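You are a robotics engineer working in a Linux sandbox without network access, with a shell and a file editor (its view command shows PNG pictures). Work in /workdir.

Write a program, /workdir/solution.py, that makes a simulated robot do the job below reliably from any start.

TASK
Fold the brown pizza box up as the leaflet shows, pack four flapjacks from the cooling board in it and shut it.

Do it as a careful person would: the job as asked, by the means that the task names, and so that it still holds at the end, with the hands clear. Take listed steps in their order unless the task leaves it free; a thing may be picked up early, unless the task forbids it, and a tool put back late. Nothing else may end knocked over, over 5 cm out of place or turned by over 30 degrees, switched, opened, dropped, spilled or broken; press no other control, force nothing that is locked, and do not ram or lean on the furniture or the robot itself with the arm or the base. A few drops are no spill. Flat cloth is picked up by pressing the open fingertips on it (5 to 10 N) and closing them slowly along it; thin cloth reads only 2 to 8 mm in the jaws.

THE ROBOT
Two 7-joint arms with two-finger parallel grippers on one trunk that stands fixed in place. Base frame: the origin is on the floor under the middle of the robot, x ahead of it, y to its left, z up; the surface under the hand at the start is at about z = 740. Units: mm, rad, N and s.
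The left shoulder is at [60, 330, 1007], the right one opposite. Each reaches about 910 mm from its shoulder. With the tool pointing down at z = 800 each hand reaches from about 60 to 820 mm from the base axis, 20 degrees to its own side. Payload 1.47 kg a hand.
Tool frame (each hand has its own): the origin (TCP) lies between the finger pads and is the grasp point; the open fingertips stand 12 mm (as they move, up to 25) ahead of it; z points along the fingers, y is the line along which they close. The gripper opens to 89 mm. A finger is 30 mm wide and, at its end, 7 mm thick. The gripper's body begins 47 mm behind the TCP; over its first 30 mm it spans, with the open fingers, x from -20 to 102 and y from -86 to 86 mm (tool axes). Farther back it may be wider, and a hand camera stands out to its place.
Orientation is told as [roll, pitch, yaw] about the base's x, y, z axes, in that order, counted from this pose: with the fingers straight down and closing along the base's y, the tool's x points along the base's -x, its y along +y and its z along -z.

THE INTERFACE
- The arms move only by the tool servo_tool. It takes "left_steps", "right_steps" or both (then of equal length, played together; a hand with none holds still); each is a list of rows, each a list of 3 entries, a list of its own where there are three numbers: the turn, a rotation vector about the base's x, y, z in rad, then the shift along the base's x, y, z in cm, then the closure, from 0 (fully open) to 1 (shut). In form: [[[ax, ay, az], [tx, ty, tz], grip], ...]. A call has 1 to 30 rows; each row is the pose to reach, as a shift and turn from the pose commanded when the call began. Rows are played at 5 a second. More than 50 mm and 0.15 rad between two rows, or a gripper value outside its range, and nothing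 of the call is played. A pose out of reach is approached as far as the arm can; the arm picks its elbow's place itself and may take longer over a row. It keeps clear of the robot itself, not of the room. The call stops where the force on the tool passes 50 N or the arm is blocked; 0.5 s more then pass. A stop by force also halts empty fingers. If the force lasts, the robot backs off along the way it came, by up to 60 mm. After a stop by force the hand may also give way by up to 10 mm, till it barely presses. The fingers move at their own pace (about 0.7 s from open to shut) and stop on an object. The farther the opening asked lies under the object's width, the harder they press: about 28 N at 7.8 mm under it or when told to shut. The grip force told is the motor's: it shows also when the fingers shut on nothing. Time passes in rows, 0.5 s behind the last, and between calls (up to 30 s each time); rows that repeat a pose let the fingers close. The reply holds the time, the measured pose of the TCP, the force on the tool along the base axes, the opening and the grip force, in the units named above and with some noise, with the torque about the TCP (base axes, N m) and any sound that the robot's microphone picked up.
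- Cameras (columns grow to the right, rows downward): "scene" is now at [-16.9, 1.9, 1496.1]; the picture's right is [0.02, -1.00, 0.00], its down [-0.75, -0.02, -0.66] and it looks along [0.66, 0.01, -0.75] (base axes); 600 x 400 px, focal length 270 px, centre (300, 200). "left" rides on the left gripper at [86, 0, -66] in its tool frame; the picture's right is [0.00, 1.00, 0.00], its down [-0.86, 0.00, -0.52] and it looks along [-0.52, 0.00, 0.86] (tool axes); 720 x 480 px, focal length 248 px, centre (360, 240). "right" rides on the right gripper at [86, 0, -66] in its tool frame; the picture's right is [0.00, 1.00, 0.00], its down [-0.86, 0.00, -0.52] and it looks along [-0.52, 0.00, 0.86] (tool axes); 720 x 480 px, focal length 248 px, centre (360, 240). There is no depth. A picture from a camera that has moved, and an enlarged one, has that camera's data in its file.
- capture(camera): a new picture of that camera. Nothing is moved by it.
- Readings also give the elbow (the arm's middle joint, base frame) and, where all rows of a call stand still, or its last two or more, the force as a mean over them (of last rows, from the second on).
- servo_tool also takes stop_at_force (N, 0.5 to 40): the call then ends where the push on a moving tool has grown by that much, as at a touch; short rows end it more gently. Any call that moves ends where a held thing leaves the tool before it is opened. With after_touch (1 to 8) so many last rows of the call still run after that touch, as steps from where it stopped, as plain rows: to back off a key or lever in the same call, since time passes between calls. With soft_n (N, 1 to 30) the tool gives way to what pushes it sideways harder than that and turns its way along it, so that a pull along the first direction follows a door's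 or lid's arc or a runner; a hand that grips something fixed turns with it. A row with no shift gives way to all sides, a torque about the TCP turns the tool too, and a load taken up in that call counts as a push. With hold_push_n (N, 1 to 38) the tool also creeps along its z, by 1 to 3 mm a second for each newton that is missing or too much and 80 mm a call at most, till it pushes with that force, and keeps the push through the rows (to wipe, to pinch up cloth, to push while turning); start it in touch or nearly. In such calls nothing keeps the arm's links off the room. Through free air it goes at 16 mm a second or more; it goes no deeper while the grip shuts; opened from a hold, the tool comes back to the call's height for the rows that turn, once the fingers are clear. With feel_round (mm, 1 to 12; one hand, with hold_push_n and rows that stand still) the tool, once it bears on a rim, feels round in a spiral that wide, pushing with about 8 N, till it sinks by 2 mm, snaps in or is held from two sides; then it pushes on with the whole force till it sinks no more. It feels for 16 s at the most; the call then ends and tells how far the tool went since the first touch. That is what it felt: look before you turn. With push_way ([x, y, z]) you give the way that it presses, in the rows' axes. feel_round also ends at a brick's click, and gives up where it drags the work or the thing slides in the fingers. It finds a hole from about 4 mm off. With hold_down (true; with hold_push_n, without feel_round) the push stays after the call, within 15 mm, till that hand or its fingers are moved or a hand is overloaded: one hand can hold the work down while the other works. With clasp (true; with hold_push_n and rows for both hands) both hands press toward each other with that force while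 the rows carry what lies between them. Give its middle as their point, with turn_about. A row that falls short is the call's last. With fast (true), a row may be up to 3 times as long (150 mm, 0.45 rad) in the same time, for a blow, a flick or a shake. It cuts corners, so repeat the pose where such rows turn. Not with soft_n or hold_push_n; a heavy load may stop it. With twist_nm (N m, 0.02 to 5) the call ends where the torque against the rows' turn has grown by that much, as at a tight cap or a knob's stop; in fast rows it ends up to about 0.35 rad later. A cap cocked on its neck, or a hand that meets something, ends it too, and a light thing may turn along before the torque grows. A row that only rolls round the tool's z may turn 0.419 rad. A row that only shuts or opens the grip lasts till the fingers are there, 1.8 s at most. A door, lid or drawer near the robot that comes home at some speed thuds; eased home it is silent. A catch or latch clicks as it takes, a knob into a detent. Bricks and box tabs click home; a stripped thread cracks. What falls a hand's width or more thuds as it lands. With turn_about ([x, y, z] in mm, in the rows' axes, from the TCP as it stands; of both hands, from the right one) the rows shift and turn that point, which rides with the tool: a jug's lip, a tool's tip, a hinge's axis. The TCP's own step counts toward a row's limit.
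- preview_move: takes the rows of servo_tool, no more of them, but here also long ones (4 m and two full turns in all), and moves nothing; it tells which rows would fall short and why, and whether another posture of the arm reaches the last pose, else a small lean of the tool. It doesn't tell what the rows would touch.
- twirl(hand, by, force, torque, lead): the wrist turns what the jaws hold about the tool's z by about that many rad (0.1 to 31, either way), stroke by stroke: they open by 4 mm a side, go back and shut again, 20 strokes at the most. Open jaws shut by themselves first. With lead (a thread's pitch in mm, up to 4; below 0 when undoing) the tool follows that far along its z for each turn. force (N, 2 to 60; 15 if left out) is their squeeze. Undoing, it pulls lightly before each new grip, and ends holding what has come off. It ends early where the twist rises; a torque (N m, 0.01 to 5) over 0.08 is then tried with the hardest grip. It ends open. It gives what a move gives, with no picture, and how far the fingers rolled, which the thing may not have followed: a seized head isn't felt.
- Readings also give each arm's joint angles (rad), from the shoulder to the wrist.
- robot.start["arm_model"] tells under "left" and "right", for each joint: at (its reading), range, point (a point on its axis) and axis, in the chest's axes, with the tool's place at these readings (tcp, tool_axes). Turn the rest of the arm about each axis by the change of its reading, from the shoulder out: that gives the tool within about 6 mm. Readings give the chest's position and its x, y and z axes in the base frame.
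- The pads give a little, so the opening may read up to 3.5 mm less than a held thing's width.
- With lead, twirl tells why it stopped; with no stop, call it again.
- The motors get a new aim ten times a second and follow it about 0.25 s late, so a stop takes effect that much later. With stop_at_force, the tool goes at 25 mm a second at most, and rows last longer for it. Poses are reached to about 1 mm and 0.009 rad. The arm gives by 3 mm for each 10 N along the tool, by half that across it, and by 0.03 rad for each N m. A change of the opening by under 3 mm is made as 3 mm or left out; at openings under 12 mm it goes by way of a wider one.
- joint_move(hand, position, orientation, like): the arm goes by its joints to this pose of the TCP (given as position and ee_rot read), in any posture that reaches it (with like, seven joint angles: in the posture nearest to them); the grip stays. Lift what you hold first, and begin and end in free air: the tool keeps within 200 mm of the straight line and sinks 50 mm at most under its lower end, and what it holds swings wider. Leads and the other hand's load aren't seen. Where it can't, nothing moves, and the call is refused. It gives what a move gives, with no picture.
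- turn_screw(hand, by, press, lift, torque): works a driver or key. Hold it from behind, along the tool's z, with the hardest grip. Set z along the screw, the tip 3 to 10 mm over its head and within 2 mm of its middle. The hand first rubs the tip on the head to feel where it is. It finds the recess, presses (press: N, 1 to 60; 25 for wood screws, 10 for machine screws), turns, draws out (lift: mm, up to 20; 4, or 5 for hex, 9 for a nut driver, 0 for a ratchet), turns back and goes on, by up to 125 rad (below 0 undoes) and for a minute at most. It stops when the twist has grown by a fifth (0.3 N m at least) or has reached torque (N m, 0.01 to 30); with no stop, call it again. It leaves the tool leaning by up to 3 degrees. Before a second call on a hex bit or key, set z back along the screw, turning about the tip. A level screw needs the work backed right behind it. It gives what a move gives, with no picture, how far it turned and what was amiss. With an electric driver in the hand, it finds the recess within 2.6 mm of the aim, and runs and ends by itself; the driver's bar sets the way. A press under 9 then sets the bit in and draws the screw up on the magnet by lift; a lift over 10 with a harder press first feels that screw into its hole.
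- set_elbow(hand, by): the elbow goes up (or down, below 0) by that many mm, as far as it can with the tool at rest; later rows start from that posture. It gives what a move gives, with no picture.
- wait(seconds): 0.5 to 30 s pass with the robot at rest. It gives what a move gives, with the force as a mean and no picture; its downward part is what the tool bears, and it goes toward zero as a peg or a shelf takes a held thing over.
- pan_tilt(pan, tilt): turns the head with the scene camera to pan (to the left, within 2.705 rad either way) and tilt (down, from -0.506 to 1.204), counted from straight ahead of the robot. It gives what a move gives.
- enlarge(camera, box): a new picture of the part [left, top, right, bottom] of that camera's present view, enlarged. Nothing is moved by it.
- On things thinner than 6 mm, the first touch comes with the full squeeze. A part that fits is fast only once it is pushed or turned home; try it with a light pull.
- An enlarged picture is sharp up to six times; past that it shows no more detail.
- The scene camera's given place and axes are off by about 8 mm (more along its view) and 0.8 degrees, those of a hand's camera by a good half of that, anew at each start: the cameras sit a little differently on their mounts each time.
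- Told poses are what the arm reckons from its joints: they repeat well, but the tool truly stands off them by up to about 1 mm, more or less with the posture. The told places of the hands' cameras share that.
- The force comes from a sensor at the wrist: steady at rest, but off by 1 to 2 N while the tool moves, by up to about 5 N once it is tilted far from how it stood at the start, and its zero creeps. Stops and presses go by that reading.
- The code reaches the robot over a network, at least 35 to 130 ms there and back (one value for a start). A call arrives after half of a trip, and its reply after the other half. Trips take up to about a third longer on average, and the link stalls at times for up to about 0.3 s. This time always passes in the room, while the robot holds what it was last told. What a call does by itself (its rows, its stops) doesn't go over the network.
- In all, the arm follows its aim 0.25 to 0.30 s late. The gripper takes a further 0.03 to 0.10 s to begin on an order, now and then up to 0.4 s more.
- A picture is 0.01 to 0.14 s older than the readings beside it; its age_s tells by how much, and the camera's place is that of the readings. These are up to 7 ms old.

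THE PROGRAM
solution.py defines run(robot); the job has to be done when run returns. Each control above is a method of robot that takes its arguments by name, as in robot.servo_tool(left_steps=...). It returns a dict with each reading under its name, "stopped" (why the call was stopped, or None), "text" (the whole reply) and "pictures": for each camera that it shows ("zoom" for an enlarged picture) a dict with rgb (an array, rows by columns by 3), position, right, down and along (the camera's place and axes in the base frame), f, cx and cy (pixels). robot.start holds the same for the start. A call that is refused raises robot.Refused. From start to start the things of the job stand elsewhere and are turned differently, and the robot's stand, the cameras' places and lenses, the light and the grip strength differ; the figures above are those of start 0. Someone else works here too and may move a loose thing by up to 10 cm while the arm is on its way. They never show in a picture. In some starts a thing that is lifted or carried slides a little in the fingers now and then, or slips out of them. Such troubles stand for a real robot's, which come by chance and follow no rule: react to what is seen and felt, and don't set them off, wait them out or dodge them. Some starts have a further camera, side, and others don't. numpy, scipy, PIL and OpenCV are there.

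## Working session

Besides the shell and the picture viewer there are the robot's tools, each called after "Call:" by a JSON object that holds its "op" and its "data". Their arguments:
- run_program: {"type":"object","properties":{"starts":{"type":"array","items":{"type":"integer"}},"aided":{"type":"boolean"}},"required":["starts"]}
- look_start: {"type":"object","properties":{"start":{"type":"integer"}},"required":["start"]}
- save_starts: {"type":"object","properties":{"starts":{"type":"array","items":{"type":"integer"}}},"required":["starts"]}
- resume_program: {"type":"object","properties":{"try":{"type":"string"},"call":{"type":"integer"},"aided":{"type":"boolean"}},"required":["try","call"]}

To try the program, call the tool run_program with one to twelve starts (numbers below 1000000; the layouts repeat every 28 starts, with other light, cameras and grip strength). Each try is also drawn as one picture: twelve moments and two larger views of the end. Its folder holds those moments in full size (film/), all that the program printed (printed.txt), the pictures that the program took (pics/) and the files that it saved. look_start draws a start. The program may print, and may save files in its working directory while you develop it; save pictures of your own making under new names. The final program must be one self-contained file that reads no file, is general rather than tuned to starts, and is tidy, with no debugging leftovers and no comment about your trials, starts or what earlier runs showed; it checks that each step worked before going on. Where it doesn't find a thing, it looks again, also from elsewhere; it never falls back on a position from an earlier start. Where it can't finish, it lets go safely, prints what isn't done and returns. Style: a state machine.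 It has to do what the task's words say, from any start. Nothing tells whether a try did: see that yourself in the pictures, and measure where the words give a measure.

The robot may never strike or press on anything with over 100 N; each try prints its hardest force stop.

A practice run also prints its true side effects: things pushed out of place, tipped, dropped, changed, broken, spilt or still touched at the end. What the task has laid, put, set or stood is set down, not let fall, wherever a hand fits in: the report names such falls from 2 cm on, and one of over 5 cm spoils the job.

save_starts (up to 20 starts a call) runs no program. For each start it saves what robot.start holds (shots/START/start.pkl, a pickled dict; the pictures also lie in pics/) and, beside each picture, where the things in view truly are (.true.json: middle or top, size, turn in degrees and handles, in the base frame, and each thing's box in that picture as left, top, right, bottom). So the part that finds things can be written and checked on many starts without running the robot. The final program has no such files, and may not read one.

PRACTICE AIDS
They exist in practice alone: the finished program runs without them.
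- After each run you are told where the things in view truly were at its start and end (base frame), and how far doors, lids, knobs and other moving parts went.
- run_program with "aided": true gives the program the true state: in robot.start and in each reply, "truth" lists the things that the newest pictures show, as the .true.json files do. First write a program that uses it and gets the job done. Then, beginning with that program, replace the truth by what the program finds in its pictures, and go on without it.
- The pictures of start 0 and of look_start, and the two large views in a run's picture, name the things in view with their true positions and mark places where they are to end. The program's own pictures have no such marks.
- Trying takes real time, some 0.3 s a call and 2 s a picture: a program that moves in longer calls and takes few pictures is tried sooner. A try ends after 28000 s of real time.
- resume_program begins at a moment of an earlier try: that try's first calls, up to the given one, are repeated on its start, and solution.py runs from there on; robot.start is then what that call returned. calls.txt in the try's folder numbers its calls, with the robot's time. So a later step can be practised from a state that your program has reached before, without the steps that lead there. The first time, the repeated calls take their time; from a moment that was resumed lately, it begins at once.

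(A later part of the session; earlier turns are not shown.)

```bash
cd /workdir && sed -n 860,1280p solution.py
```

```text
        self.origin = box.world((*(panel.crease[:2] + offset), 0))
        self.out = box.axes @ panel.out
        self.depth, self.on_table, self.resting = 0.0, True, hand.force

    def pose(self, u, z, lean=3, width=OPEN):
        return self.hand.pointing(self.origin + u * self.out + (z + self.depth) * UP,
                                  self.facing, lean * self.out, width, self.out)

    def arc(self, angle, radius, lean=3):
        return self.pose(radius * cos(angle), radius * sin(angle), lean)

    def on_face(self, angle, radius, width=OPEN):
        """The pad's end on the outer face of the panel when that stands at this angle."""
        half = CARD / 2
        return self.pose(radius * cos(angle) + half * sin(angle), half + radius * sin(angle) - half * cos(angle),
                         width=width)

    def push(self):
        return (self.hand.force - self.resting) @ self.out

    def feel_table(self):
        """Touch the table beside the panel's edge and count heights from there; beyond its edge, go a little deeper."""
        self.depth = 0.0
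        self.hand.go(*self.hand.via(self.pose(self.length + 8, 6), 70))
        self.on_table = self.hand.go(self.pose(self.length + 8, -3.5), step=2, stop_at_force=3)
        self.depth, self.resting = self.hand.pose.tip(self.out)[2] - TABLE, self.hand.force
        if self.depth > 3:
            raise Trouble('a finger lands on something beside the box')

    def lean_on_edge(self, force, dig):
        """Slide the pad against the panel's edge; returns the u at which it pushes with this force."""
        for more in range(3):
            self.feel_table()
            u, z = self.length - 0.8 * force - more, -dig - more
            self.hand.go(self.pose(self.length + 4, z), self.pose(u, z), self.pose(u, 2.2 - more), step=4, dwell=1)
            if self.push() > 0.3 * force:
                return u - np.clip((force - self.push()) / 1.1, -3, 4)
        raise Trouble("the finger does not catch the panel's edge")

    def prise(self):
        """Lift the panel's edge by friction, so far that it stays clear of the table afterwards."""
        for _ in range(3):
            u = self.lean_on_edge(12.5, 0.5)
            self.hand.go(self.pose(u, 2), self.arc(11, u), self.arc(22, u), step=6, dwell=1)
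            u += np.clip((self.push() - 10) / 1.3, 0, 4)
            self.hand.go(self.arc(33, u), self.arc(44, u), step=6, dwell=1)
            pad = self.hand.pose.tip(self.out) - self.origin
            lag = 40 - heading((pad @ self.out, pad[2] - CARD / 2))
            self.hand.go(self.arc(44 + np.clip(lag, 0, 12), u), step=6, dwell=2)
            if self.push() > 2:
                self.depth *= self.on_table
                return
        raise Trouble("the panel's edge slips off the finger")


def lid_point(back, lid, radius, off=0.0):
    """The (y, z) that lies this far along the lid and this far off its outer face, with its creases at these angles."""
    hinge = vec(76.5 + 48.1 * cos(back), CARD / 2 + 48.1 * sin(back))
    return hinge + radius * vec(cos(back + lid), sin(back + lid)) + off * vec(sin(back + lid), -cos(back + lid))


def flap_point(lid, flap, radius, off=CARD / 2):
    """The same for the flap, with the back wall upright."""
    return lid_point(90, lid, 143.1) + lid_point(90, lid + flap, radius, off) - lid_point(90, 0, 0)


def free_spot(covered, span):
    """Where in the tray a flapjack held across this span, and the fingers beside it, have most room."""
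    half = vec(span + 20, FLAPJACK[:2].sum() - span + 4) / 2
    spots = np.array([(x, y) for x in range(-44, 45, 2) for y in range(-44, 47, 2)
                      if abs(x) + half[0] < 75 and abs(y - 2) + half[1] < 68])
    overlap = 4 * (abs(spots[:, None] - covered) < half).all(2).sum(1)
    astray = np.hypot(abs(spots[:, 0]) - 9 - span / 2, abs(spots[:, 1] - 2) - 30)
    return spots[np.argmin(overlap + 12 * astray - np.sign(spots[:, 1]))]


class Grasp:
    """A way for a hand to take a flapjack: across which of its sides, and with how much lean about the closing axis."""

    def __init__(self, hand, jack, quarter):
        self.jack, self.facing = jack, wrap(jack['yaw'] + 90 * quarter)
        self.span = FLAPJACK[1 - quarter % 2]
        self.distance = math.dist((jack['x'], jack['y']), hand.shoulder[:2])
        self.lean = next((lean for lean in range(41) if hand.overstretch(self.over(jack, 40, lean)) < -4), math.inf)

    def over(self, jack, height, lean=None):
        """The open hand with its lowest corner this high over the flapjack's underside."""
        lean = self.lean if lean is None else lean
        facing = self.facing + jack['yaw'] - self.jack['yaw']
        tip = jack.world((0, 0, height + 15 * sin(lean)))
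        return Pose(tip, facing, -lean * way(facing), self.span + 16).tip_at(tip)

    def crowding(self, jacks):
        """From 0 to 1, how much other flapjacks are in the way of the open fingers."""
        middle, along, across = self.jack.world((0, 0, 0)), way(self.facing), way(self.facing + 90)
        corners = [middle + u * along + side * (self.span / 2 + v) * across
                   for u in (-15, 0, 15) for v in (8, 17) for side in (-1, 1)]
        gaps = [(abs(jack.local(corners)) - FLAPJACK / 2)[:, :2].max(1).min()
                for jack in jacks if jack.distance(self.jack) > 30]
        return np.clip(1 - min(gaps, default=5) / 5, 0, 1)

    def cost(self, jacks, failed):
        """Far flapjacks go first, while the tray has room for a leaning hand."""
        repeats = sum(other.jack.distance(self.jack) < 20 and other.jack['z'] == self.jack['z']
                      and other.span == self.span for other in failed)
        return (self.lean + 0.6 * self.span + abs(self.facing - 70) / 40 - 0.5 * self.distance
                + 100 * self.crowding(jacks) + 60 * repeats + 400 * (abs(self.facing) > 130))


# ---------------------------------------------------------------- the job

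State = Enum('State', 'SURVEY ALIGN SIDES EARS FRONT RAISE_LID LID_FLAPS PACK SHUT RECOVER DONE')

WORK = {
    State.SURVEY: 'finding the flat box',
    State.SIDES: 'folding the sides up',
    State.EARS: 'folding the ears in',
    State.FRONT: 'rolling the front wall over',
    State.RAISE_LID: 'raising the back wall and lid',
    State.LID_FLAPS: "folding the lid's wings and flap",
    State.PACK: 'packing the four flapjacks',
    State.SHUT: 'shutting the box',
}
TRIES = 5
FLAPJACKS = 4
ONE_FLAPJACK = 500      # places that it covers on the tray's floor
CARRY = 47              # a flapjack's height on its way: clear of the others, even if it sags in the fingers
OVER_WALL = 74
FOLDS = {
    State.SIDES: ('far side', 'near side'),
    State.EARS: EARS,
    State.FRONT: ('front wall', 'wall top', 'inner wall'),
    State.RAISE_LID: ('back wall', 'lid'),
    State.LID_FLAPS: ('back wall', 'far wing', 'near wing', 'flap'),
    State.PACK: ('back wall', 'lid'),
    State.SHUT: ('back wall', 'lid'),
}


class Job:
    def __init__(self, robot):
        self.robot = robot
        self.arms = Arms(robot)
        self.left, self.right = self.arms.hands
        self.head = Camera(0.8, 8)
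        self.box = self.place = Box()
        self.room = self.covered = None
        self.folded, self.loose, self.packed = set(), [], 0
        self.pending = State.SURVEY

    def run(self):
        steps = {State.SURVEY: self.survey, State.ALIGN: self.align, State.SIDES: self.fold_sides,
                 State.EARS: self.fold_ears, State.FRONT: self.fold_front, State.RAISE_LID: self.raise_lid,
                 State.LID_FLAPS: self.fold_lid_flaps, State.PACK: self.pack, State.SHUT: self.shut,
                 State.RECOVER: self.recover}
        state, failures = State.SURVEY, Counter()
        while state is not State.DONE:
            if state in WORK:
                self.pending = state
            try:
                state = steps[state]()
            except (Trouble, self.robot.Refused) as trouble:
                print(f'While {WORK[self.pending]}: {trouble}.')
                failures[self.pending] += 1
                if failures[self.pending] > TRIES + FLAPJACKS * (self.pending is State.PACK):
                    return self.give_up()
                state = State.RECOVER
        print('The box is folded, packed and shut.')

    def give_up(self):
        self.clear_hands()
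        print('Not done:', '; '.join(text for state, text in WORK.items() if state.value >= self.pending.value))

    def clear_hands(self):
        for action in Hand.let_go, Hand.park:
            for hand in self.right, self.left:
                try:
                    action(hand)
                except (Trouble, self.robot.Refused) as trouble:
                    print(f'While drawing the {hand.name} hand back: {trouble}.')

    def recover(self):
        """Let go, and take the work up again from how things are now."""
        self.clear_hands()
        if self.pending is State.SURVEY:
            return State.SURVEY
        self.review()
        return self.pending if self.is_shut() else State.ALIGN

    # ---- looking

    def view(self, camera, picture):
        return View(camera, picture, self.room.edge if self.room else 0)

    def see(self, hand):
        return self.view(hand.camera, self.robot.capture(camera=hand.name)['pictures'][hand.name])

    def overview(self):
        return self.view(self.head, self.robot.capture(camera='scene')['pictures']['scene'])

    def close_up(self, overview, points):
        """The part of the head camera's view that holds these points, enlarged."""
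        pixels = overview.project(points)
        corners = np.clip([pixels.min(0) - 12, pixels.max(0) + 12], 0, overview.shape[::-1])
        reply = self.robot.enlarge(camera='scene', box=corners.ravel().tolist())
        return self.view(self.head, reply['pictures']['zoom'])

    def over(self, hand, point, facing, height):
        """A pose from which the hand's camera has this point in its clear view."""
        tip = vec(*point[:2], TABLE + height) + way(facing) * (0.38 * height - 60)
        tip[0] = min(tip[0], self.room.edge + 220, 600)
        tip[1] = hand.side * max(hand.side * tip[1], -200)
        return hand.pointing(tip, facing, width=OPEN)

    def locate(self, *hands):
        """Find the box anew with the cameras of these hands, from where they are."""
        views = [self.see(hand) for hand in hands]
        box, outlines = fit(views, self.box, [name for name in ('back wall', 'lid') if 2 < self.box[name] < 80])
        if not agree(outlines):
            raise Trouble('the box is not where it was')
        self.box = box
        return views

    def review(self):
        """With all three cameras, find the box afresh and see how the folds of the present step stand."""
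        folds = [name for name in FOLDS[self.pending] if name not in self.folded]
        overview = self.overview()
        box = find_again(overview, self.box, folds)
        views = [self.close_up(overview, box.corners())]
        for hand in self.right, self.left:
            hand.go(self.over(hand, box.world((0, 40, 0)), 90 * hand.side, 230))
            views.append(self.see(hand))
            hand.go(hand.parked)
        for _ in range(2):
            box = fit_folds(views, fit(views, box)[0], folds)
        box, outlines = fit(views, box)
        if not agree(outlines):
            raise Trouble('the box is not found')
        self.box, self.room = box, Room(overview, box, self.room.edge)

    def assume(self, angle, *names):
        self.box = self.box.changed(**dict.fromkeys(names, angle))

    def hover(self, hand, spot, facing, height=130):
        hand.go(*hand.via(hand.at(self.box, (*spot, height), facing, width=OPEN), 75), slack=30)

    def check(self, hand, least, *names):
        """Make sure with this hand's camera that the named folds stand at this angle or more."""
        seen = fit_folds([self.see(hand)], self.box, names)
        for name in names:
            if seen[name] < least:
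                self.box = seen
                raise Trouble(f'the {name} stands at only {seen[name]:.0f} degrees')
        self.folded.update(names)

    def is_shut(self):
        return self.box['back wall'] > 80 and self.box['back wall'] + self.box['lid'] > 172

    def in_place(self, along_x, along_y, turn):
        return (abs(self.box['x'] - self.place['x']) < along_x and abs(self.box['y'] - self.place['y']) < along_y
                and abs(wrap(self.box['yaw'] - WORK_YAW)) < turn)

    def survey(self):
        """Find the blank and the free table round it, and learn from the blank how the cameras sit."""
        for hand in self.arms.hands:
            hand.take_posture()
        self.arms.read(self.robot.pan_tilt(pan=0.0, tilt=0.85))
        overview = self.overview()
        self.box, _ = fit([overview], search(overview, self.box, range(0, 360, 4))[0])
        self.room = Room(overview, self.box)
        views = [overview, self.close_up(overview, self.box.corners())]
        middle = self.box.world((0, 60, 0))
        for hand in self.right, self.left:
            for facing, aside, height in (90, 150, 190), (90, -50, 110), (0, -20, 260), (0, 90, 120):
                hand.go(self.over(hand, middle + vec(0, aside * hand.side, 0), facing * hand.side, height))
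                views.append(self.see(hand))
            hand.go(hand.parked)
        cameras = [self.head, self.left.camera, self.right.camera]
        self.box, outlines = fit(views, self.box, cameras=cameras, reaches=(40, 25, 12, 6, 3))
        if not all(agree([outline]) for outline in outlines[1:]):
            raise Trouble('the views of the blank do not agree')
        for camera in cameras:
            camera.settle_colours(views, self.box)
        self.room = Room(overview, self.box)
        self.pending = State.SIDES
        return State.ALIGN

    # ---- moving the box to its place

    def align(self):
        """Slide the flat blank, or drag the finished tray, to where both arms can work on it."""
        tray = self.pending.value > State.FRONT.value
        for strokes in range(20):
            route = plan_route(self.room, self.box, -60 if tray else -90)
            self.place = route[-1]
            if self.in_place(9, 15, 4) or self.folded and not strokes and self.in_place(14, 22, 6):
                return self.pending
            (self.drag if tray else self.slide)([self.box] + route)
        raise Trouble('the box does not come to its place')

    def on_front_wall(self, place, height=30, width=0.0, tilt=0):
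        """The left hand astride the front wall, with the tray tipped forward by this angle."""
        point = vec(0, -78, 0) + about((1, 0, 0), tilt) @ vec(0, 5, height)
        return self.left.at(place, point, FAR, FRONT, tilt, width)

    def pinch_front(self):
        """Take the tray by its front wall with the left hand, while the right one looks on."""
        left = self.left
        self.hover(self.right, (0, 200), BACK, 200)
        left.go(*left.via(self.on_front_wall(self.box, 120, OPEN), 85))
        self.locate(*self.arms.hands)
        left.go(self.on_front_wall(self.box, 70, 36), self.on_front_wall(self.box, 30, 36), step=25)
        left.go(self.on_front_wall(self.box), dwell=4)
        if not 6 < left.pose.width < 13:
            raise Trouble('the left fingers miss the front wall')

    def release_front(self):
        self.left.go(self.left.aim.opened(30), dwell=2)
        self.left.lift_off(60)

    def drag(self, route):
        self.pinch_front()
        self.right.park()
        self.left.go(*[self.on_front_wall(place) for place in route[2:]], step=20, turn=5, dwell=2)
        self.box = route[-1]
        self.release_front()
        self.hover(self.right, (0, 200), BACK, 200)
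        self.locate(self.right)

    def slide(self, route):
        """Slide the blank under both hands along as much of the route as one stroke allows."""
        while not (spots := press_spots(self.arms, self.room, route)):
            route = route[:-1]
            if len(route) < 2:
                raise Trouble('there is no place on the blank for both hands')

        def pressing(hand, place, height):
            spot = place.world(spots[self.arms.hands.index(hand)] + UP * (CARD + 15 * sin(10) + height))
            facing = min(90 * hand.side + place['yaw'] - (route[0]['yaw'] + route[-1]['yaw']) / 2,
                         heading(spot - hand.shoulder) + WRIST_PLAY)
            return hand.pointing(spot - 15 * way(facing), facing, 10 * way(facing))

        hands = self.arms.hands
        self.arms.go({hand: hand.via(pressing(hand, self.box, 70), 90) for hand in hands})
        self.locate(*hands)
        if np.linalg.norm(self.box.world((0, 60, 0)) - route[0].world((0, 60, 0))) > 15:
            return
        self.arms.go({hand: [pressing(hand, self.box, 6)] for hand in hands})
        heights = {}
        for hand in hands:
            if not hand.go(pressing(hand, self.box, -6), step=2, stop_at_force=3):
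                raise Trouble('a hand misses the blank')
            heights[hand] = hand.pose.tip()[2] - pressing(hand, self.box, 0).tip()[2] - 5
        self.arms.go({hand: [pressing(hand, self.box, heights[hand])] for hand in hands}, dwell=1)
        for leg in np.array_split(route[1:], math.ceil(len(route) / 5)):
            for hand in hands:
                heights[hand] -= np.clip((19 - hand.force[2]) / 3.3, -2, 2)
            self.arms.go({hand: [pressing(hand, step, heights[hand]) for step in leg] for hand in hands}, step=20)
            self.box = fit([self.see(hand) for hand in hands], leg[-1])[0]
            if np.linalg.norm(self.box.corners() - leg[-1].corners(), axis=1).max() > 22:
                break
        self.arms.go({hand: [pressing(hand, leg[-1], 8), pressing(hand, leg[-1], 90)] for hand in hands})
        self.locate(*hands)

    # ---- folding the tray

    def hold_down(self, hand, spot, width, force, pull=0, lean=20):
        """Press a flat panel onto the table, the hand leaning away from the other one."""
        if hand.holding:
            return
        facing = FRONT if hand is self.left else BACK

        def pose():
            return hand.at(self.box, (*spot, CARD + 3 + 15 * sin(lean)), facing, facing, lean, width)

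        hand.go(*hand.via(hand.above(pose(), 75), 85))
        self.locate(*self.arms.hands)
        if not self.in_place(20, 40, 8):
            raise Trouble('the box has left its place')
        hand.go(hand.above(pose(), 50), pose(), step=25)
        hand.hold(force, pull)

    def fold_up(self, name, offset, facing, peak, seconds, width=OPEN):
        """Fold a panel up with the right hand, so far over that it springs back to where it should be."""
        hand, crease = self.right, Crease(self.right, self.box, name, offset, facing)
        length, radius = crease.length, crease.length - 10
        crease.prise()
        hand.go(crease.pose(length + 2, 22), crease.pose(length + 5, 15), crease.pose(length + 5, 2), step=10)
        hand.go(crease.pose(length - 6, 2, 8), dwell=1)
        hand.go(*[crease.arc(angle, length - 8, 15) for angle in np.linspace(15, 56, 6)], step=14)
        hand.go(crease.pose(13, radius - 4, 10, (OPEN + width) / 2),
                *[crease.on_face(angle, radius, width) for angle in np.linspace(90, peak, 6)], step=8, dwell=2)
        for _ in range(2):
            short = crease.on_face(peak, radius, width).tcp - hand.pose.tcp
            hand.go(hand.aim.shifted(short), dwell=2)
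        hand.go(hand.aim, dwell=5 * seconds)
        hand.go(*[crease.on_face(a, r, width) for a, r in ((peak - 18, radius), (100, radius + 4), (75, radius + 6))],
                crease.pose(25, 75, width=width), step=15)

    def fold_sides(self):
        for which, sign in SIDES.items():
            name = f'{which} side'
            if name in self.folded:
                continue
            if self.left.holding:
                self.left.lift_off()
            self.hover(self.right, (0, 70), BACK)
            self.hold_down(self.left, (-15 * sign, -50), 50, 37, 4 * sign * self.box.axes[:, 0])
            self.locate(self.right)
            self.fold_up(name, (0, 35), BACK, 152, 6)
            self.assume(87, name)
            self.assume(-15, f'{which} front ear', f'{which} back ear')
            self.hover(self.right, (75 * sign, 70), BACK)
            self.check(self.right, 70, name)
        return State.EARS

    def fold_ear(self, hand, sign, end, peak):
        """Sweep a closed finger round the ear's crease."""
        def pose(angle, z=9):
            along, face = vec(-sin(angle), cos(angle)), vec(cos(angle), sin(angle))
            x, y = vec(82, 73) + 40 * along + face * (13.5 * abs(face[0]) + 15 * abs(face[1]) + 1.5)
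```

```bash
cd /workdir && sed -n 1280,1690p solution.py
```

```text
            x, y = vec(82, 73) + 40 * along + face * (13.5 * abs(face[0]) + 15 * abs(face[1]) + 1.5)
            return hand.at(self.box, (sign * x, end * y, z), BACK * end)

        hand.go(*hand.via(pose(-55), 75))
        hand.go(*[pose(angle) for angle in np.linspace(-30, peak, 12)], step=16, dwell=22)
        hand.go(*[pose(angle) for angle in (peak - 20, peak - 40, 100, 80, 60)], pose(60, 85), step=25)

    def fold_ears(self):
        for end, sign, peak, hand, holder, spot in (('back', 1, 166, self.right, self.left, (-15, -50)),
                                                    ('front', -1, 152, self.left, self.right, (0, 16))):
            names = {name: SIDES[name.split()[0]] for name in EARS if end in name and name not in self.folded}
            if not names:
                continue
            if hand.holding:
                hand.lift_off(60)
            self.hover(hand, (0, 110 * sign), BACK * sign)
            self.hold_down(holder, spot, 50, 30, lean=25 - 5 * sign)
            self.locate(hand)
            for side in names.values():
                self.fold_ear(hand, side, sign, peak)
            self.assume(88 + 4 * sign, *names)
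            self.assume(83, 'far side', 'near side')
            self.hover(hand, (0, 80 * sign), BACK * sign)
            self.check(hand, 55, *names)
        return State.FRONT

    def raise_front(self):
        """Lift the long front panel by its edge, lightly enough that only the crease at the base gives."""
        hand, crease = self.left, Crease(self.left, self.box, 'front wall', (0, 0), FAR)
        crease.length = length = 101
        u = crease.lean_on_edge(5, 0)

        def arc(angle, lean=3, deeper=0):
            radius = u - deeper - min(1.5, angle / 12)
            return crease.pose(radius * cos(angle) + 1.5 * sin(angle), 1 + u * sin(angle), lean)

        hand.go(*[arc(angle) for angle in (4, 8, 12, 15, 15, 11, 7, 4)], arc(3, deeper=-2), arc(2, deeper=-4),
                crease.pose(length + 3, 4), crease.pose(length + 3, 1), crease.pose(u, 1), step=8)
        hand.go(*[arc(a, 3 + min(a, 27), a / 6) for a in np.linspace(4, 70, 14)], step=14, dwell=6)
        hand.go(crease.pose(85, 75, 30), crease.pose(length + 12, 70, 30), step=20)
        self.box = fit_folds([self.see(hand)], self.box.changed(**{'front wall': 30}), ['front wall'])
        if self.box['front wall'] < 15:
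            raise Trouble('the front wall stays flat')
        self.assume(30, 'front wall')

    def roll_front(self):
        """Stand the front wall up, back it with one finger and roll the inner wall over with the other."""
        hand = self.left

        def pose(point, lean, width=0.0):
            return hand.at(self.box, (0, *point), FAR, FRONT, lean, width, BACK)

        def raising(angle, radius):
            along, face = vec(-cos(angle), sin(angle)), vec(-sin(angle), -cos(angle))
            return pose(vec(-76.5, CARD / 2) + radius * along + 7 * face, 50)

        def rolling(slope):
            along, face = vec(cos(slope), sin(slope)), vec(-sin(slope), cos(slope))
            hinge, radius = (-76.5, 30) if slope >= 0 else (-69.6, np.interp(slope, [-60, 0], [36, 23]))
            point = vec(hinge, 49.6) + radius * along + CARD / 2 * face
            span = point - vec(np.interp(slope, [-80, -50], [-79, -83]), np.interp(slope, [-70, 20], [16, 35]))
            lean = min(50, heading(span))
            return pose(point + face * max(0, 7 * sin(slope - lean)), lean, np.linalg.norm(span))

        if self.box['wall top'] < 25:
            hand.go(pose((-195, 60), 45), pose((-185, 24), 50), raising(20, 85))
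            hand.go(*[raising(angle, np.interp(angle, [50, 80], [85, 78])) for angle in range(30, 91, 10)], step=14)
            hand.go(*[rolling(slope) for slope in (90, 75, 60, 45)], step=6, turn=4.5, dwell=1)
        else:
            hand.go(*hand.via(rolling(45).shifted(self.box.axes @ vec(0, -65, 0)), 110))
            hand.go(rolling(45), step=8)
        hand.go(*[rolling(slope) for slope in (30, 15, *range(0, -81, -10))], step=3, turn=3, dwell=1)
        for height in 16, 22, 25, 28:
            hand.go(pose((-73, height), 0), step=5, dwell=5)
            if hand.pose.width < 11.5:
                return
        raise Trouble('the inner wall does not roll over')

    def latch(self):
        """Press the wall top down while the pinch lets the tabs find their slots."""
        left, right = self.left, self.right
        right.lift_off(70)
        way_in = (70, 20, 100), (70, -73, 85), (66, -73, 63)
        right.go(*[right.at(self.box, point, BACK, NEAR, 40) for point in way_in])
        home = self.arms.clicks + 2
        for force in 10, 22, 32:
            right.press(force)
        for width in (14, 18, 0) * 3:
            if self.arms.clicks < home:
                left.go(left.aim.opened(width), dwell=3)
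        left.go(left.aim.opened(30), dwell=2)
        right.lift_off(50)
        right.go(right.at(self.box, (70, 60, 120), BACK, NEAR, 20, OPEN))
        left.lift_off(70)
        self.hover(left, (0, -220), FAR)

    def fold_front(self):
        left = self.left
        self.hover(left, (0, -140), FAR)
        self.hold_down(self.right, (0, 16), 50, 30, lean=30)
        self.locate(left)
        if self.box['front wall'] < 15:
            self.raise_front()
        self.roll_front()
        self.latch()
        self.assume(90, *FOLDS[State.FRONT], 'far side', 'near side', 'far front ear', 'near front ear')
        self.hover(self.right, (0, 20), BACK)
        self.locate(self.right)
        self.check(self.right, 78, 'front wall')
        self.pending = State.RAISE_LID
        return State.ALIGN

    # ---- folding the lid

    def behind(self, point, lean=55):
        """The right hand, shut and leaning back, with its fingertips at this (y, z)."""
        return self.right.at(self.box, (0, *point), FAR, BACK, lean)

    def tuck_back_ears(self):
        """See to it that no ear stands out over the back wall, where it would keep the wall down."""
        for peak in 156, 162, 166:
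            self.hover(self.right, (0, 90), BACK)
            view = self.see(self.right)
            box, _ = fit([view], self.box)
            out = [sign for which, sign in SIDES.items() if ear_angle(view, box, f'{which} back ear') < 88]
            if not out:
                return self.hover(self.right, (0, 200), BACK, 200)
            for sign in out:
                self.fold_ear(self.right, sign, 1, peak)
        raise Trouble('a back ear stands out over the back wall')

    def swing_lid(self, bend):
        """Hold the tray, get a finger under the lid, stand the back wall up and bend the lid forward by this angle."""
        left, right = self.left, self.right
        right.park()
        self.pinch_front()
        end = 143 if self.box['flap'] > 30 else 183
        slope = self.box['back wall']
        if slope < 15:
            self.tuck_back_ears()
        reach = lid_point(slope, 0, end)[0]
        self.arms.go({left: [self.on_front_wall(self.box, tilt=12 if slope < 10 else 0)],
                      right: [self.behind((reach + 70, 150), 30), self.behind((reach + 45, 40))]}, turn=6)
        height = max(14, lid_point(slope - 10, 0, end)[1] - 10)
        right.go(self.behind((reach + 35, height)), self.behind((reach - 24, height)), step=20)

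        def pushing(back, lid=0):
            return self.behind(lid_point(back, lid, np.interp(back, [20, 80], [end - 23, 122]), 8))

        start = max(20, slope)
        self.arms.go({left: [self.on_front_wall(self.box)], right: [pushing(start)]}, step=10, turn=3)
        right.go(*[pushing(back) for back in np.linspace(start, 90, 5)], pushing(90, bend / 2), pushing(90, bend),
                 step=22, dwell=10)
        right.go(pushing(90, 5), pushing(65, 5), pushing(40), self.behind(lid_point(33, 0, end + 60), 45), step=30)
        right.go(right.at(self.box, (0, 280, 260), BACK, width=OPEN))
        self.assume(40, 'back wall')
        self.assume(bend / 3, 'lid')
        self.box = fit_folds([self.see(right)], self.box, ['back wall', 'lid'])
        if self.box['back wall'] < 25:
            raise Trouble('the back wall does not stay up')
        self.assume(40, 'back wall')

    def raise_lid(self):
        """Crease the back wall up, then lay the lid back on the table, where its wings and flap can be folded."""
        right = self.right
        self.swing_lid(6)

        def pressing(back, radius):
            return self.behind(lid_point(back, 0, radius, -6), 30)

        right.go(*[pressing(*at) for at in ((65, 230), (60, 165), (45, 165), (30, 165), (15, 150), (1, 135))],
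                 step=30, dwell=25)
        right.go(pressing(20, 150), pressing(40, 165), step=30)
        self.release_front()
        self.assume(8, 'back wall')
        self.assume(0, 'lid')
        return State.LID_FLAPS

    def hold_lid(self, spot, width, pull, lean=20):
        if self.left.holding:
            self.left.lift_off(60)
            self.assume(6, 'back wall')
        self.hover(self.right, (0, 260), BACK, 150)
        self.hold_down(self.left, spot, width, 37, self.box.axes @ pull, lean)
        self.assume(0, 'back wall', 'lid')
        self.locate(self.right)

    def fold_lid_flaps(self):
        for which, sign in SIDES.items():
            name = f'{which} wing'
            if name not in self.folded:
                self.hold_lid((-15 * sign, 152), 50, vec(4 * sign, 0, 0))
                self.fold_up(name, (0, 222), BACK, 165, 6)
                self.assume(96, name)
                self.hover(self.right, (70 * sign, 260), BACK)
                self.check(self.right, 80, name)
        if 'flap' not in self.folded:
            self.hold_lid((20, 170), 0, vec(0, 4, 0), 25)
            self.fold_up('flap', (-25, 0), FAR, 120, 5, 45)
            self.assume(68, 'flap')
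            self.hover(self.right, (0, 290), FAR)
            self.check(self.right, 50, 'flap')
        if self.left.holding:
            self.left.lift_off(90)
            self.assume(6, 'back wall')
        self.prop_lid()
        return State.PACK

    def prop_lid(self):
        """Leave the lid half raised and creased, ready to be shut."""
        if self.box['back wall'] < 25:
            self.swing_lid(27)
            self.release_front()

    # ---- packing

    def on_box(self, jack):
        x, y, _ = self.box.local(jack.world((0, 0, 0)))
        return abs(x) < 90 and -85 < y < 320

    def look_into_tray(self):
        """Note the places in the tray that flapjacks cover; returns whether one has come since the last look."""
        self.hover(self.left, (0, -10), FRONT)
        view, = self.locate(self.left)
        before, self.covered = self.covered, covered_floor(view, self.box)
        return before is not None and len(self.covered) - len(before) > ONE_FLAPJACK / 3

    def outside(self, view, height=BOARD_HEIGHT):
        return [jack for jack in find_flapjacks(view, height) if jack['x'] > self.room.edge and not self.on_box(jack)]

    def find_loose(self):
        """Look for the flapjacks outside the box: with the head, then from two places with the left hand."""
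        left, found = self.left, []
        left.park()
        middle = vec(self.room.edge + 250, self.box['y'] + 280, TABLE)
        for facing in None, 90, -90:
            if facing is None:
                view = self.close_up(self.overview(), middle + vec((-250, 280, 0), (280, -400, 0), (-250, -400, 0)))
            else:
                left.go(self.over(left, middle, facing, 260))
                view = self.see(left)
            found += [jack for jack in self.outside(view) if all(jack.distance(other) > 35 for other in found)]
            if len(found) + self.packed >= FLAPJACKS:
                break
        if not found:
            raise Trouble('no more flapjacks are found')
        return found

    def follow(self, jack):
        """Update what is known of the loose flapjacks from the left hand's view; returns the one nearest to this."""
        seen = self.outside(self.see(self.left), jack['z'])
        unseen = [known for known in self.loose if all(known.distance(other) > 30 for other in [jack, *seen])]
        self.loose = seen + unseen
        return min(seen, key=jack.distance, default=None)

    def approach(self, grasp):
        """Bring the open fingers over the flapjack; returns where it is then seen, or None if it lies otherwise."""
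        left, jack, crowding = self.left, grasp.jack, grasp.crowding(self.loose)
        left.go(*left.via(left.within_reach(grasp.over(jack, 85)), 100))
        for height, period, shift, turn in (85, 180, 14, 20), (34, 90, 5, 8):
            left.go(left.within_reach(grasp.over(jack, height)), step=20)
            seen = self.follow(jack)
            if not seen or seen.distance(jack) > shift or abs(wrap(seen['yaw'] - jack['yaw'], period)) > turn:
                return None
            if grasp.crowding(self.loose) > crowding + 0.6:
                return None
            jack = seen.changed(yaw=jack['yaw'] + wrap(seen['yaw'] - jack['yaw'], period))
        return jack

    def take(self, grasp, jack):
        """Feel for what the flapjack lies on, grip it gently just over that and lift it; returns whether it comes."""
        left = self.left
        left.go(grasp.over(jack, 24), grasp.over(jack, -jack['z'] - 4), step=2.5, stop_at_force=3)
        ground = left.pose.tip()[2] - grasp.over(jack, 0).tip()[2] + jack['z']
        self.loose = [other for other in self.loose if other.distance(jack) > 30]
        if abs(ground - jack['z']) < 5 or ground > BOARD_HEIGHT + FLAPJACK[2] / 2:
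            left.go(left.aim._replace(tcp=left.pose.tcp + 3 * UP))
            left.grip_gently(grasp.span)
        if not left.loaded:
            left.go(left.aim.opened(grasp.span + 16), dwell=2)
            self.loose.append(jack.changed(z=0.0 if ground < 5 else BOARD_HEIGHT))
        left.go(left.above(left.aim, CARRY + 15 * sin(grasp.lean)), step=10)
        return left.loaded

    def brush(self, jack):
        """Pass just over a flapjack, toward free table, to push off another that may have fallen on it."""
        left, top = self.left, vec(jack['x'], jack['y'], TABLE + BOARD_HEIGHT + FLAPJACK[2] + 5)
        others = [other for other in self.loose if other.distance(jack) > 30]

        def room(angle):
            start, landing = [Thing(x=top[0] + by * cos(angle), y=top[1] + by * sin(angle)) for by in (-70, 70)]
            return min(landing['x'] - self.room.edge, *map(landing.distance, others),
                       start.distance(self.box) - 90, landing.distance(self.box) - 90)

        toward = way(max(range(90, 271, 15), key=room))
        start, end = [left.pointing(top + by * toward, 90) for by in (-70, 42)]
        left.go(*left.via(left.above(start, 70), 100))
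        if not left.go(start, stop_at_force=3):
            left.go(end, step=10)
        self.loose = []

    def pick(self):
        """Take up the loose flapjack that is best to take next, and return the grasp."""
        failed = []
        for attempt in range(1, 15):
            self.loose = self.loose or self.find_loose()
            grasp = min((Grasp(self.left, jack, quarter) for jack in self.loose for quarter in range(4)),
                        key=lambda option: option.cost(self.loose, failed))
            if grasp.lean == math.inf:
                raise Trouble('no flapjack is within reach')
            if jack := self.approach(grasp):
                if self.take(grasp, jack):
                    return grasp
                failed.append(grasp)
            if attempt % 5 == 0:
                self.brush(grasp.jack)
        raise Trouble('the fingers do not get hold of a flapjack')

    def put(self, grasp, spot):
        """Carry the flapjack low over the table to the front of the tray, then over its wall, and set it down."""
        left, (x, y) = self.left, spot

        def pose(x, y, height):
            return left.at(self.box, (x, y, height + 15 * sin(grasp.lean)), FRONT, BACK, grasp.lean, left.aim.width)

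        gate, over_gate = pose(x, -135, CARRY), pose(x, -135, OVER_WALL)
        corner = gate.shifted(vec(0, max(0, left.aim.tcp[1] - gate.tcp[1]), 0))
        corner = corner.shifted(vec(np.clip(left.aim.tcp[0] - gate.tcp[0], 0, 80), 0, 0))
        left.go(corner, gate, step=35)
        seen, outlines = fit([self.close_up(self.overview(), self.box.corners())], self.box)
        if not agree(outlines) or seen.distance(self.box) > 10:
            raise Trouble('the box is not where it was')
        left.check_load()
        rise = over_gate
        for u, v in np.outer((1, 0.6, 0.2), spot):
            left.go(rise, *[pose(u, v, OVER_WALL)] * 2, pose(u, v, CARRY + 4), step=35)
            if not left.go(pose(u, v, 15), step=5, stop_at_force=3):
                left.go(pose(u, v, CARD - 3), step=1.5, stop_at_force=3)
            left.check_load()
            if left.pose.tip()[2] < pose(u, v, 34).tip()[2]:
                left.loaded = False
                left.go(left.aim.opened(grasp.span + 6), dwell=2)
                return left.draw_back(60)
            rise = pose(u, v, OVER_WALL)
        left.go(rise, over_gate, over_gate, gate, step=35)
        raise Trouble('the flapjack does not go into the tray')

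    def pack(self):
        self.right.park()
        self.loose = []
        self.packed += self.look_into_tray()
        while self.packed < FLAPJACKS:
            grasp, place = self.pick(), self.box
            self.put(grasp, free_spot(self.covered, grasp.span))
            if not self.look_into_tray() and self.box.distance(place) > 8:
                raise Trouble('the flapjack has missed the tray')
            self.packed += 1
        return State.SHUT

    # ---- shutting

    def straddling(self, point, lean):
        """The right hand, open, with its outer pad at this (y, z) behind the back wall."""
        return self.right.at(self.box, (0, *point), FAR, BACK, lean, OPEN, BACK)

    def closing(self, lid):
        """The right hand backing the back wall with one finger while the other holds the lid at this angle."""
        pad = vec(79.5, 38)
        clear = (pad - lid_point(90, 0, 0)) @ vec(cos(lid), sin(lid)) - CARD / 2
        return self.straddling(pad, math.degrees(math.acos(clear / OPEN)) - lid)

    def guiding(self, point):
        """The left hand, shut and leaning forward, with the back of its fingertips at this (y, z)."""
        return self.left.at(self.box, (0, point[0] - 7 * cos(55), point[1] - 7 * sin(55)), FAR, FRONT, 55)

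    def close_lid(self):
        """Bring the lid down with the right hand while the left stops the tray and guides the flap in."""
        left, right = self.left, self.right
        self.prop_lid()
        self.hover(left, (0, -60), FRONT, 150)
        self.locate(left)
        stop = [self.guiding((-90, 42)), self.guiding((-79, 42))]
        left.go(self.guiding((-110, 90)), *stop, step=25)
        right.go(*right.via(self.straddling((290, 60), 55), 150), self.straddling((230, 45), 65))
        right.go(self.straddling((79.5, 38), 65), self.closing(68), step=15, turn=4, dwell=1)
        left.go(self.guiding((-105, 50)), self.guiding(flap_point(68, 65, 33, 14)), step=15)
        left.go(*[self.guiding(flap_point(68, flap, 33)) for flap in (70, 80, 90, 100, 108)], step=6, dwell=1)
        for lid, flap, radius in (73, 103, 26), (79, 99, 15):
            self.arms.go({left: [self.guiding(flap_point(lid, flap, radius))], right: [self.closing(lid)]},
                         step=5, turn=2.3, dwell=1)
        left.go(self.guiding((-95, 66)), *stop, step=15)
        right.go(self.closing(93), turn=2, dwell=20)
        right.go(*[right.aim.shifted(self.box.axes @ by) for by in ((0, 10, 10), (0, 30, 100))], step=10)
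        left.go(self.guiding((-115, 60)), self.guiding((-130, 130)), step=25)
        self.assume(90, 'back wall', 'lid', 'flap')

    def shut(self):
        if not self.is_shut():
            self.close_lid()
            for hand in self.arms.hands:
                hand.park()
            self.review()
        if not self.is_shut():
            raise Trouble('the lid springs open again')
        return State.DONE


def run(robot):
    Job(robot).run()
```

```bash
cd /workdir && wc -l runs/083_start22[14]/calls.txt && sed -n 1,130p runs/083_start224/calls.txt | cut -c1-200
```

```text
  479 runs/083_start221/calls.txt
  533 runs/083_start224/calls.txt
 1012 total
1 5.6 s joint_move
2 11.5 s joint_move
3 12.6 s pan_tilt
4 12.7 s capture
5 13.7 s enlarge
6 15.7 s servo_tool
7 15.8 s capture
8 18.5 s servo_tool
9 18.5 s capture
10 21.8 s servo_tool
11 21.8 s capture
12 23.3 s servo_tool
13 23.4 s capture
14 26.4 s servo_tool
15 30.0 s servo_tool
16 30.1 s capture
17 31.9 s servo_tool
18 32.0 s capture
19 35.2 s servo_tool
20 35.3 s capture
21 36.8 s servo_tool
22 36.9 s capture
23 40.3 s servo_tool
24 46.5 s servo_tool
25 46.6 s capture
26 46.7 s capture
27 48.7 s servo_tool
28 50.4 s servo_tool
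29 51.9 s servo_tool
30 53.0 s servo_tool
31 54.8 s servo_tool
32 54.8 s capture
33 55.0 s capture
34 57.4 s servo_tool
35 57.5 s capture
36 57.6 s capture
37 59.3 s servo_tool
38 59.4 s capture
39 59.6 s capture
40 63.3 s servo_tool
41 63.4 s capture
42 63.6 s capture
43 64.8 s servo_tool
44 66.6 s servo_tool
45 68.1 s servo_tool
46 69.1 s servo_tool
47 70.9 s servo_tool
48 71.0 s capture
49 71.1 s capture
50 72.7 s servo_tool
51 72.8 s capture
52 73.0 s capture
53 74.5 s servo_tool
54 74.6 s capture
55 74.8 s capture
56 77.7 s servo_tool
57 77.8 s capture
58 78.0 s capture
59 79.2 s servo_tool
60 80.9 s servo_tool
61 82.5 s servo_tool
62 83.5 s servo_tool
63 84.9 s servo_tool
64 85.0 s capture
65 85.2 s capture
66 87.0 s servo_tool
67 87.1 s capture
68 87.3 s capture
69 89.1 s servo_tool
70 89.2 s capture
71 89.4 s capture
72 92.1 s servo_tool
73 92.2 s capture
74 92.3 s capture
75 93.7 s servo_tool
76 95.4 s servo_tool
77 97.0 s servo_tool
78 98.0 s servo_tool
79 99.4 s servo_tool
80 99.5 s capture
81 99.7 s capture
82 101.7 s servo_tool
83 101.8 s capture
84 101.9 s capture
85 103.3 s servo_tool
86 103.4 s capture
87 103.5 s capture
88 106.3 s servo_tool
89 106.4 s capture
90 106.5 s capture
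91 107.8 s servo_tool
92 109.6 s servo_tool
93 111.3 s servo_tool
94 112.3 s servo_tool
95 113.7 s servo_tool
96 113.8 s capture
97 114.0 s capture
98 115.7 s servo_tool
99 115.8 s capture
100 115.9 s capture
101 117.6 s servo_tool
102 117.7 s capture
103 117.9 s capture
104 121.2 s servo_tool
105 121.3 s capture
106 121.5 s capture
107 122.8 s servo_tool
108 124.5 s servo_tool
109 126.0 s servo_tool
110 127.0 s servo_tool
111 128.4 s servo_tool
112 128.5 s capture
113 128.6 s capture
114 130.4 s servo_tool
115 131.6 s servo_tool
116 132.8 s servo_tool
117 135.6 s servo_tool
118 136.6 s joint_move
119 140.8 s servo_tool
120 141.7 s joint_move
121 141.8 s capture
122 142.8 s enlarge
123 144.6 s servo_tool
124 144.7 s capture
125 146.5 s servo_tool
126 150.4 s servo_tool
127 150.4 s capture
128 154.3 s servo_tool
129 160.5 s servo_tool
130 160.6 s capture
```

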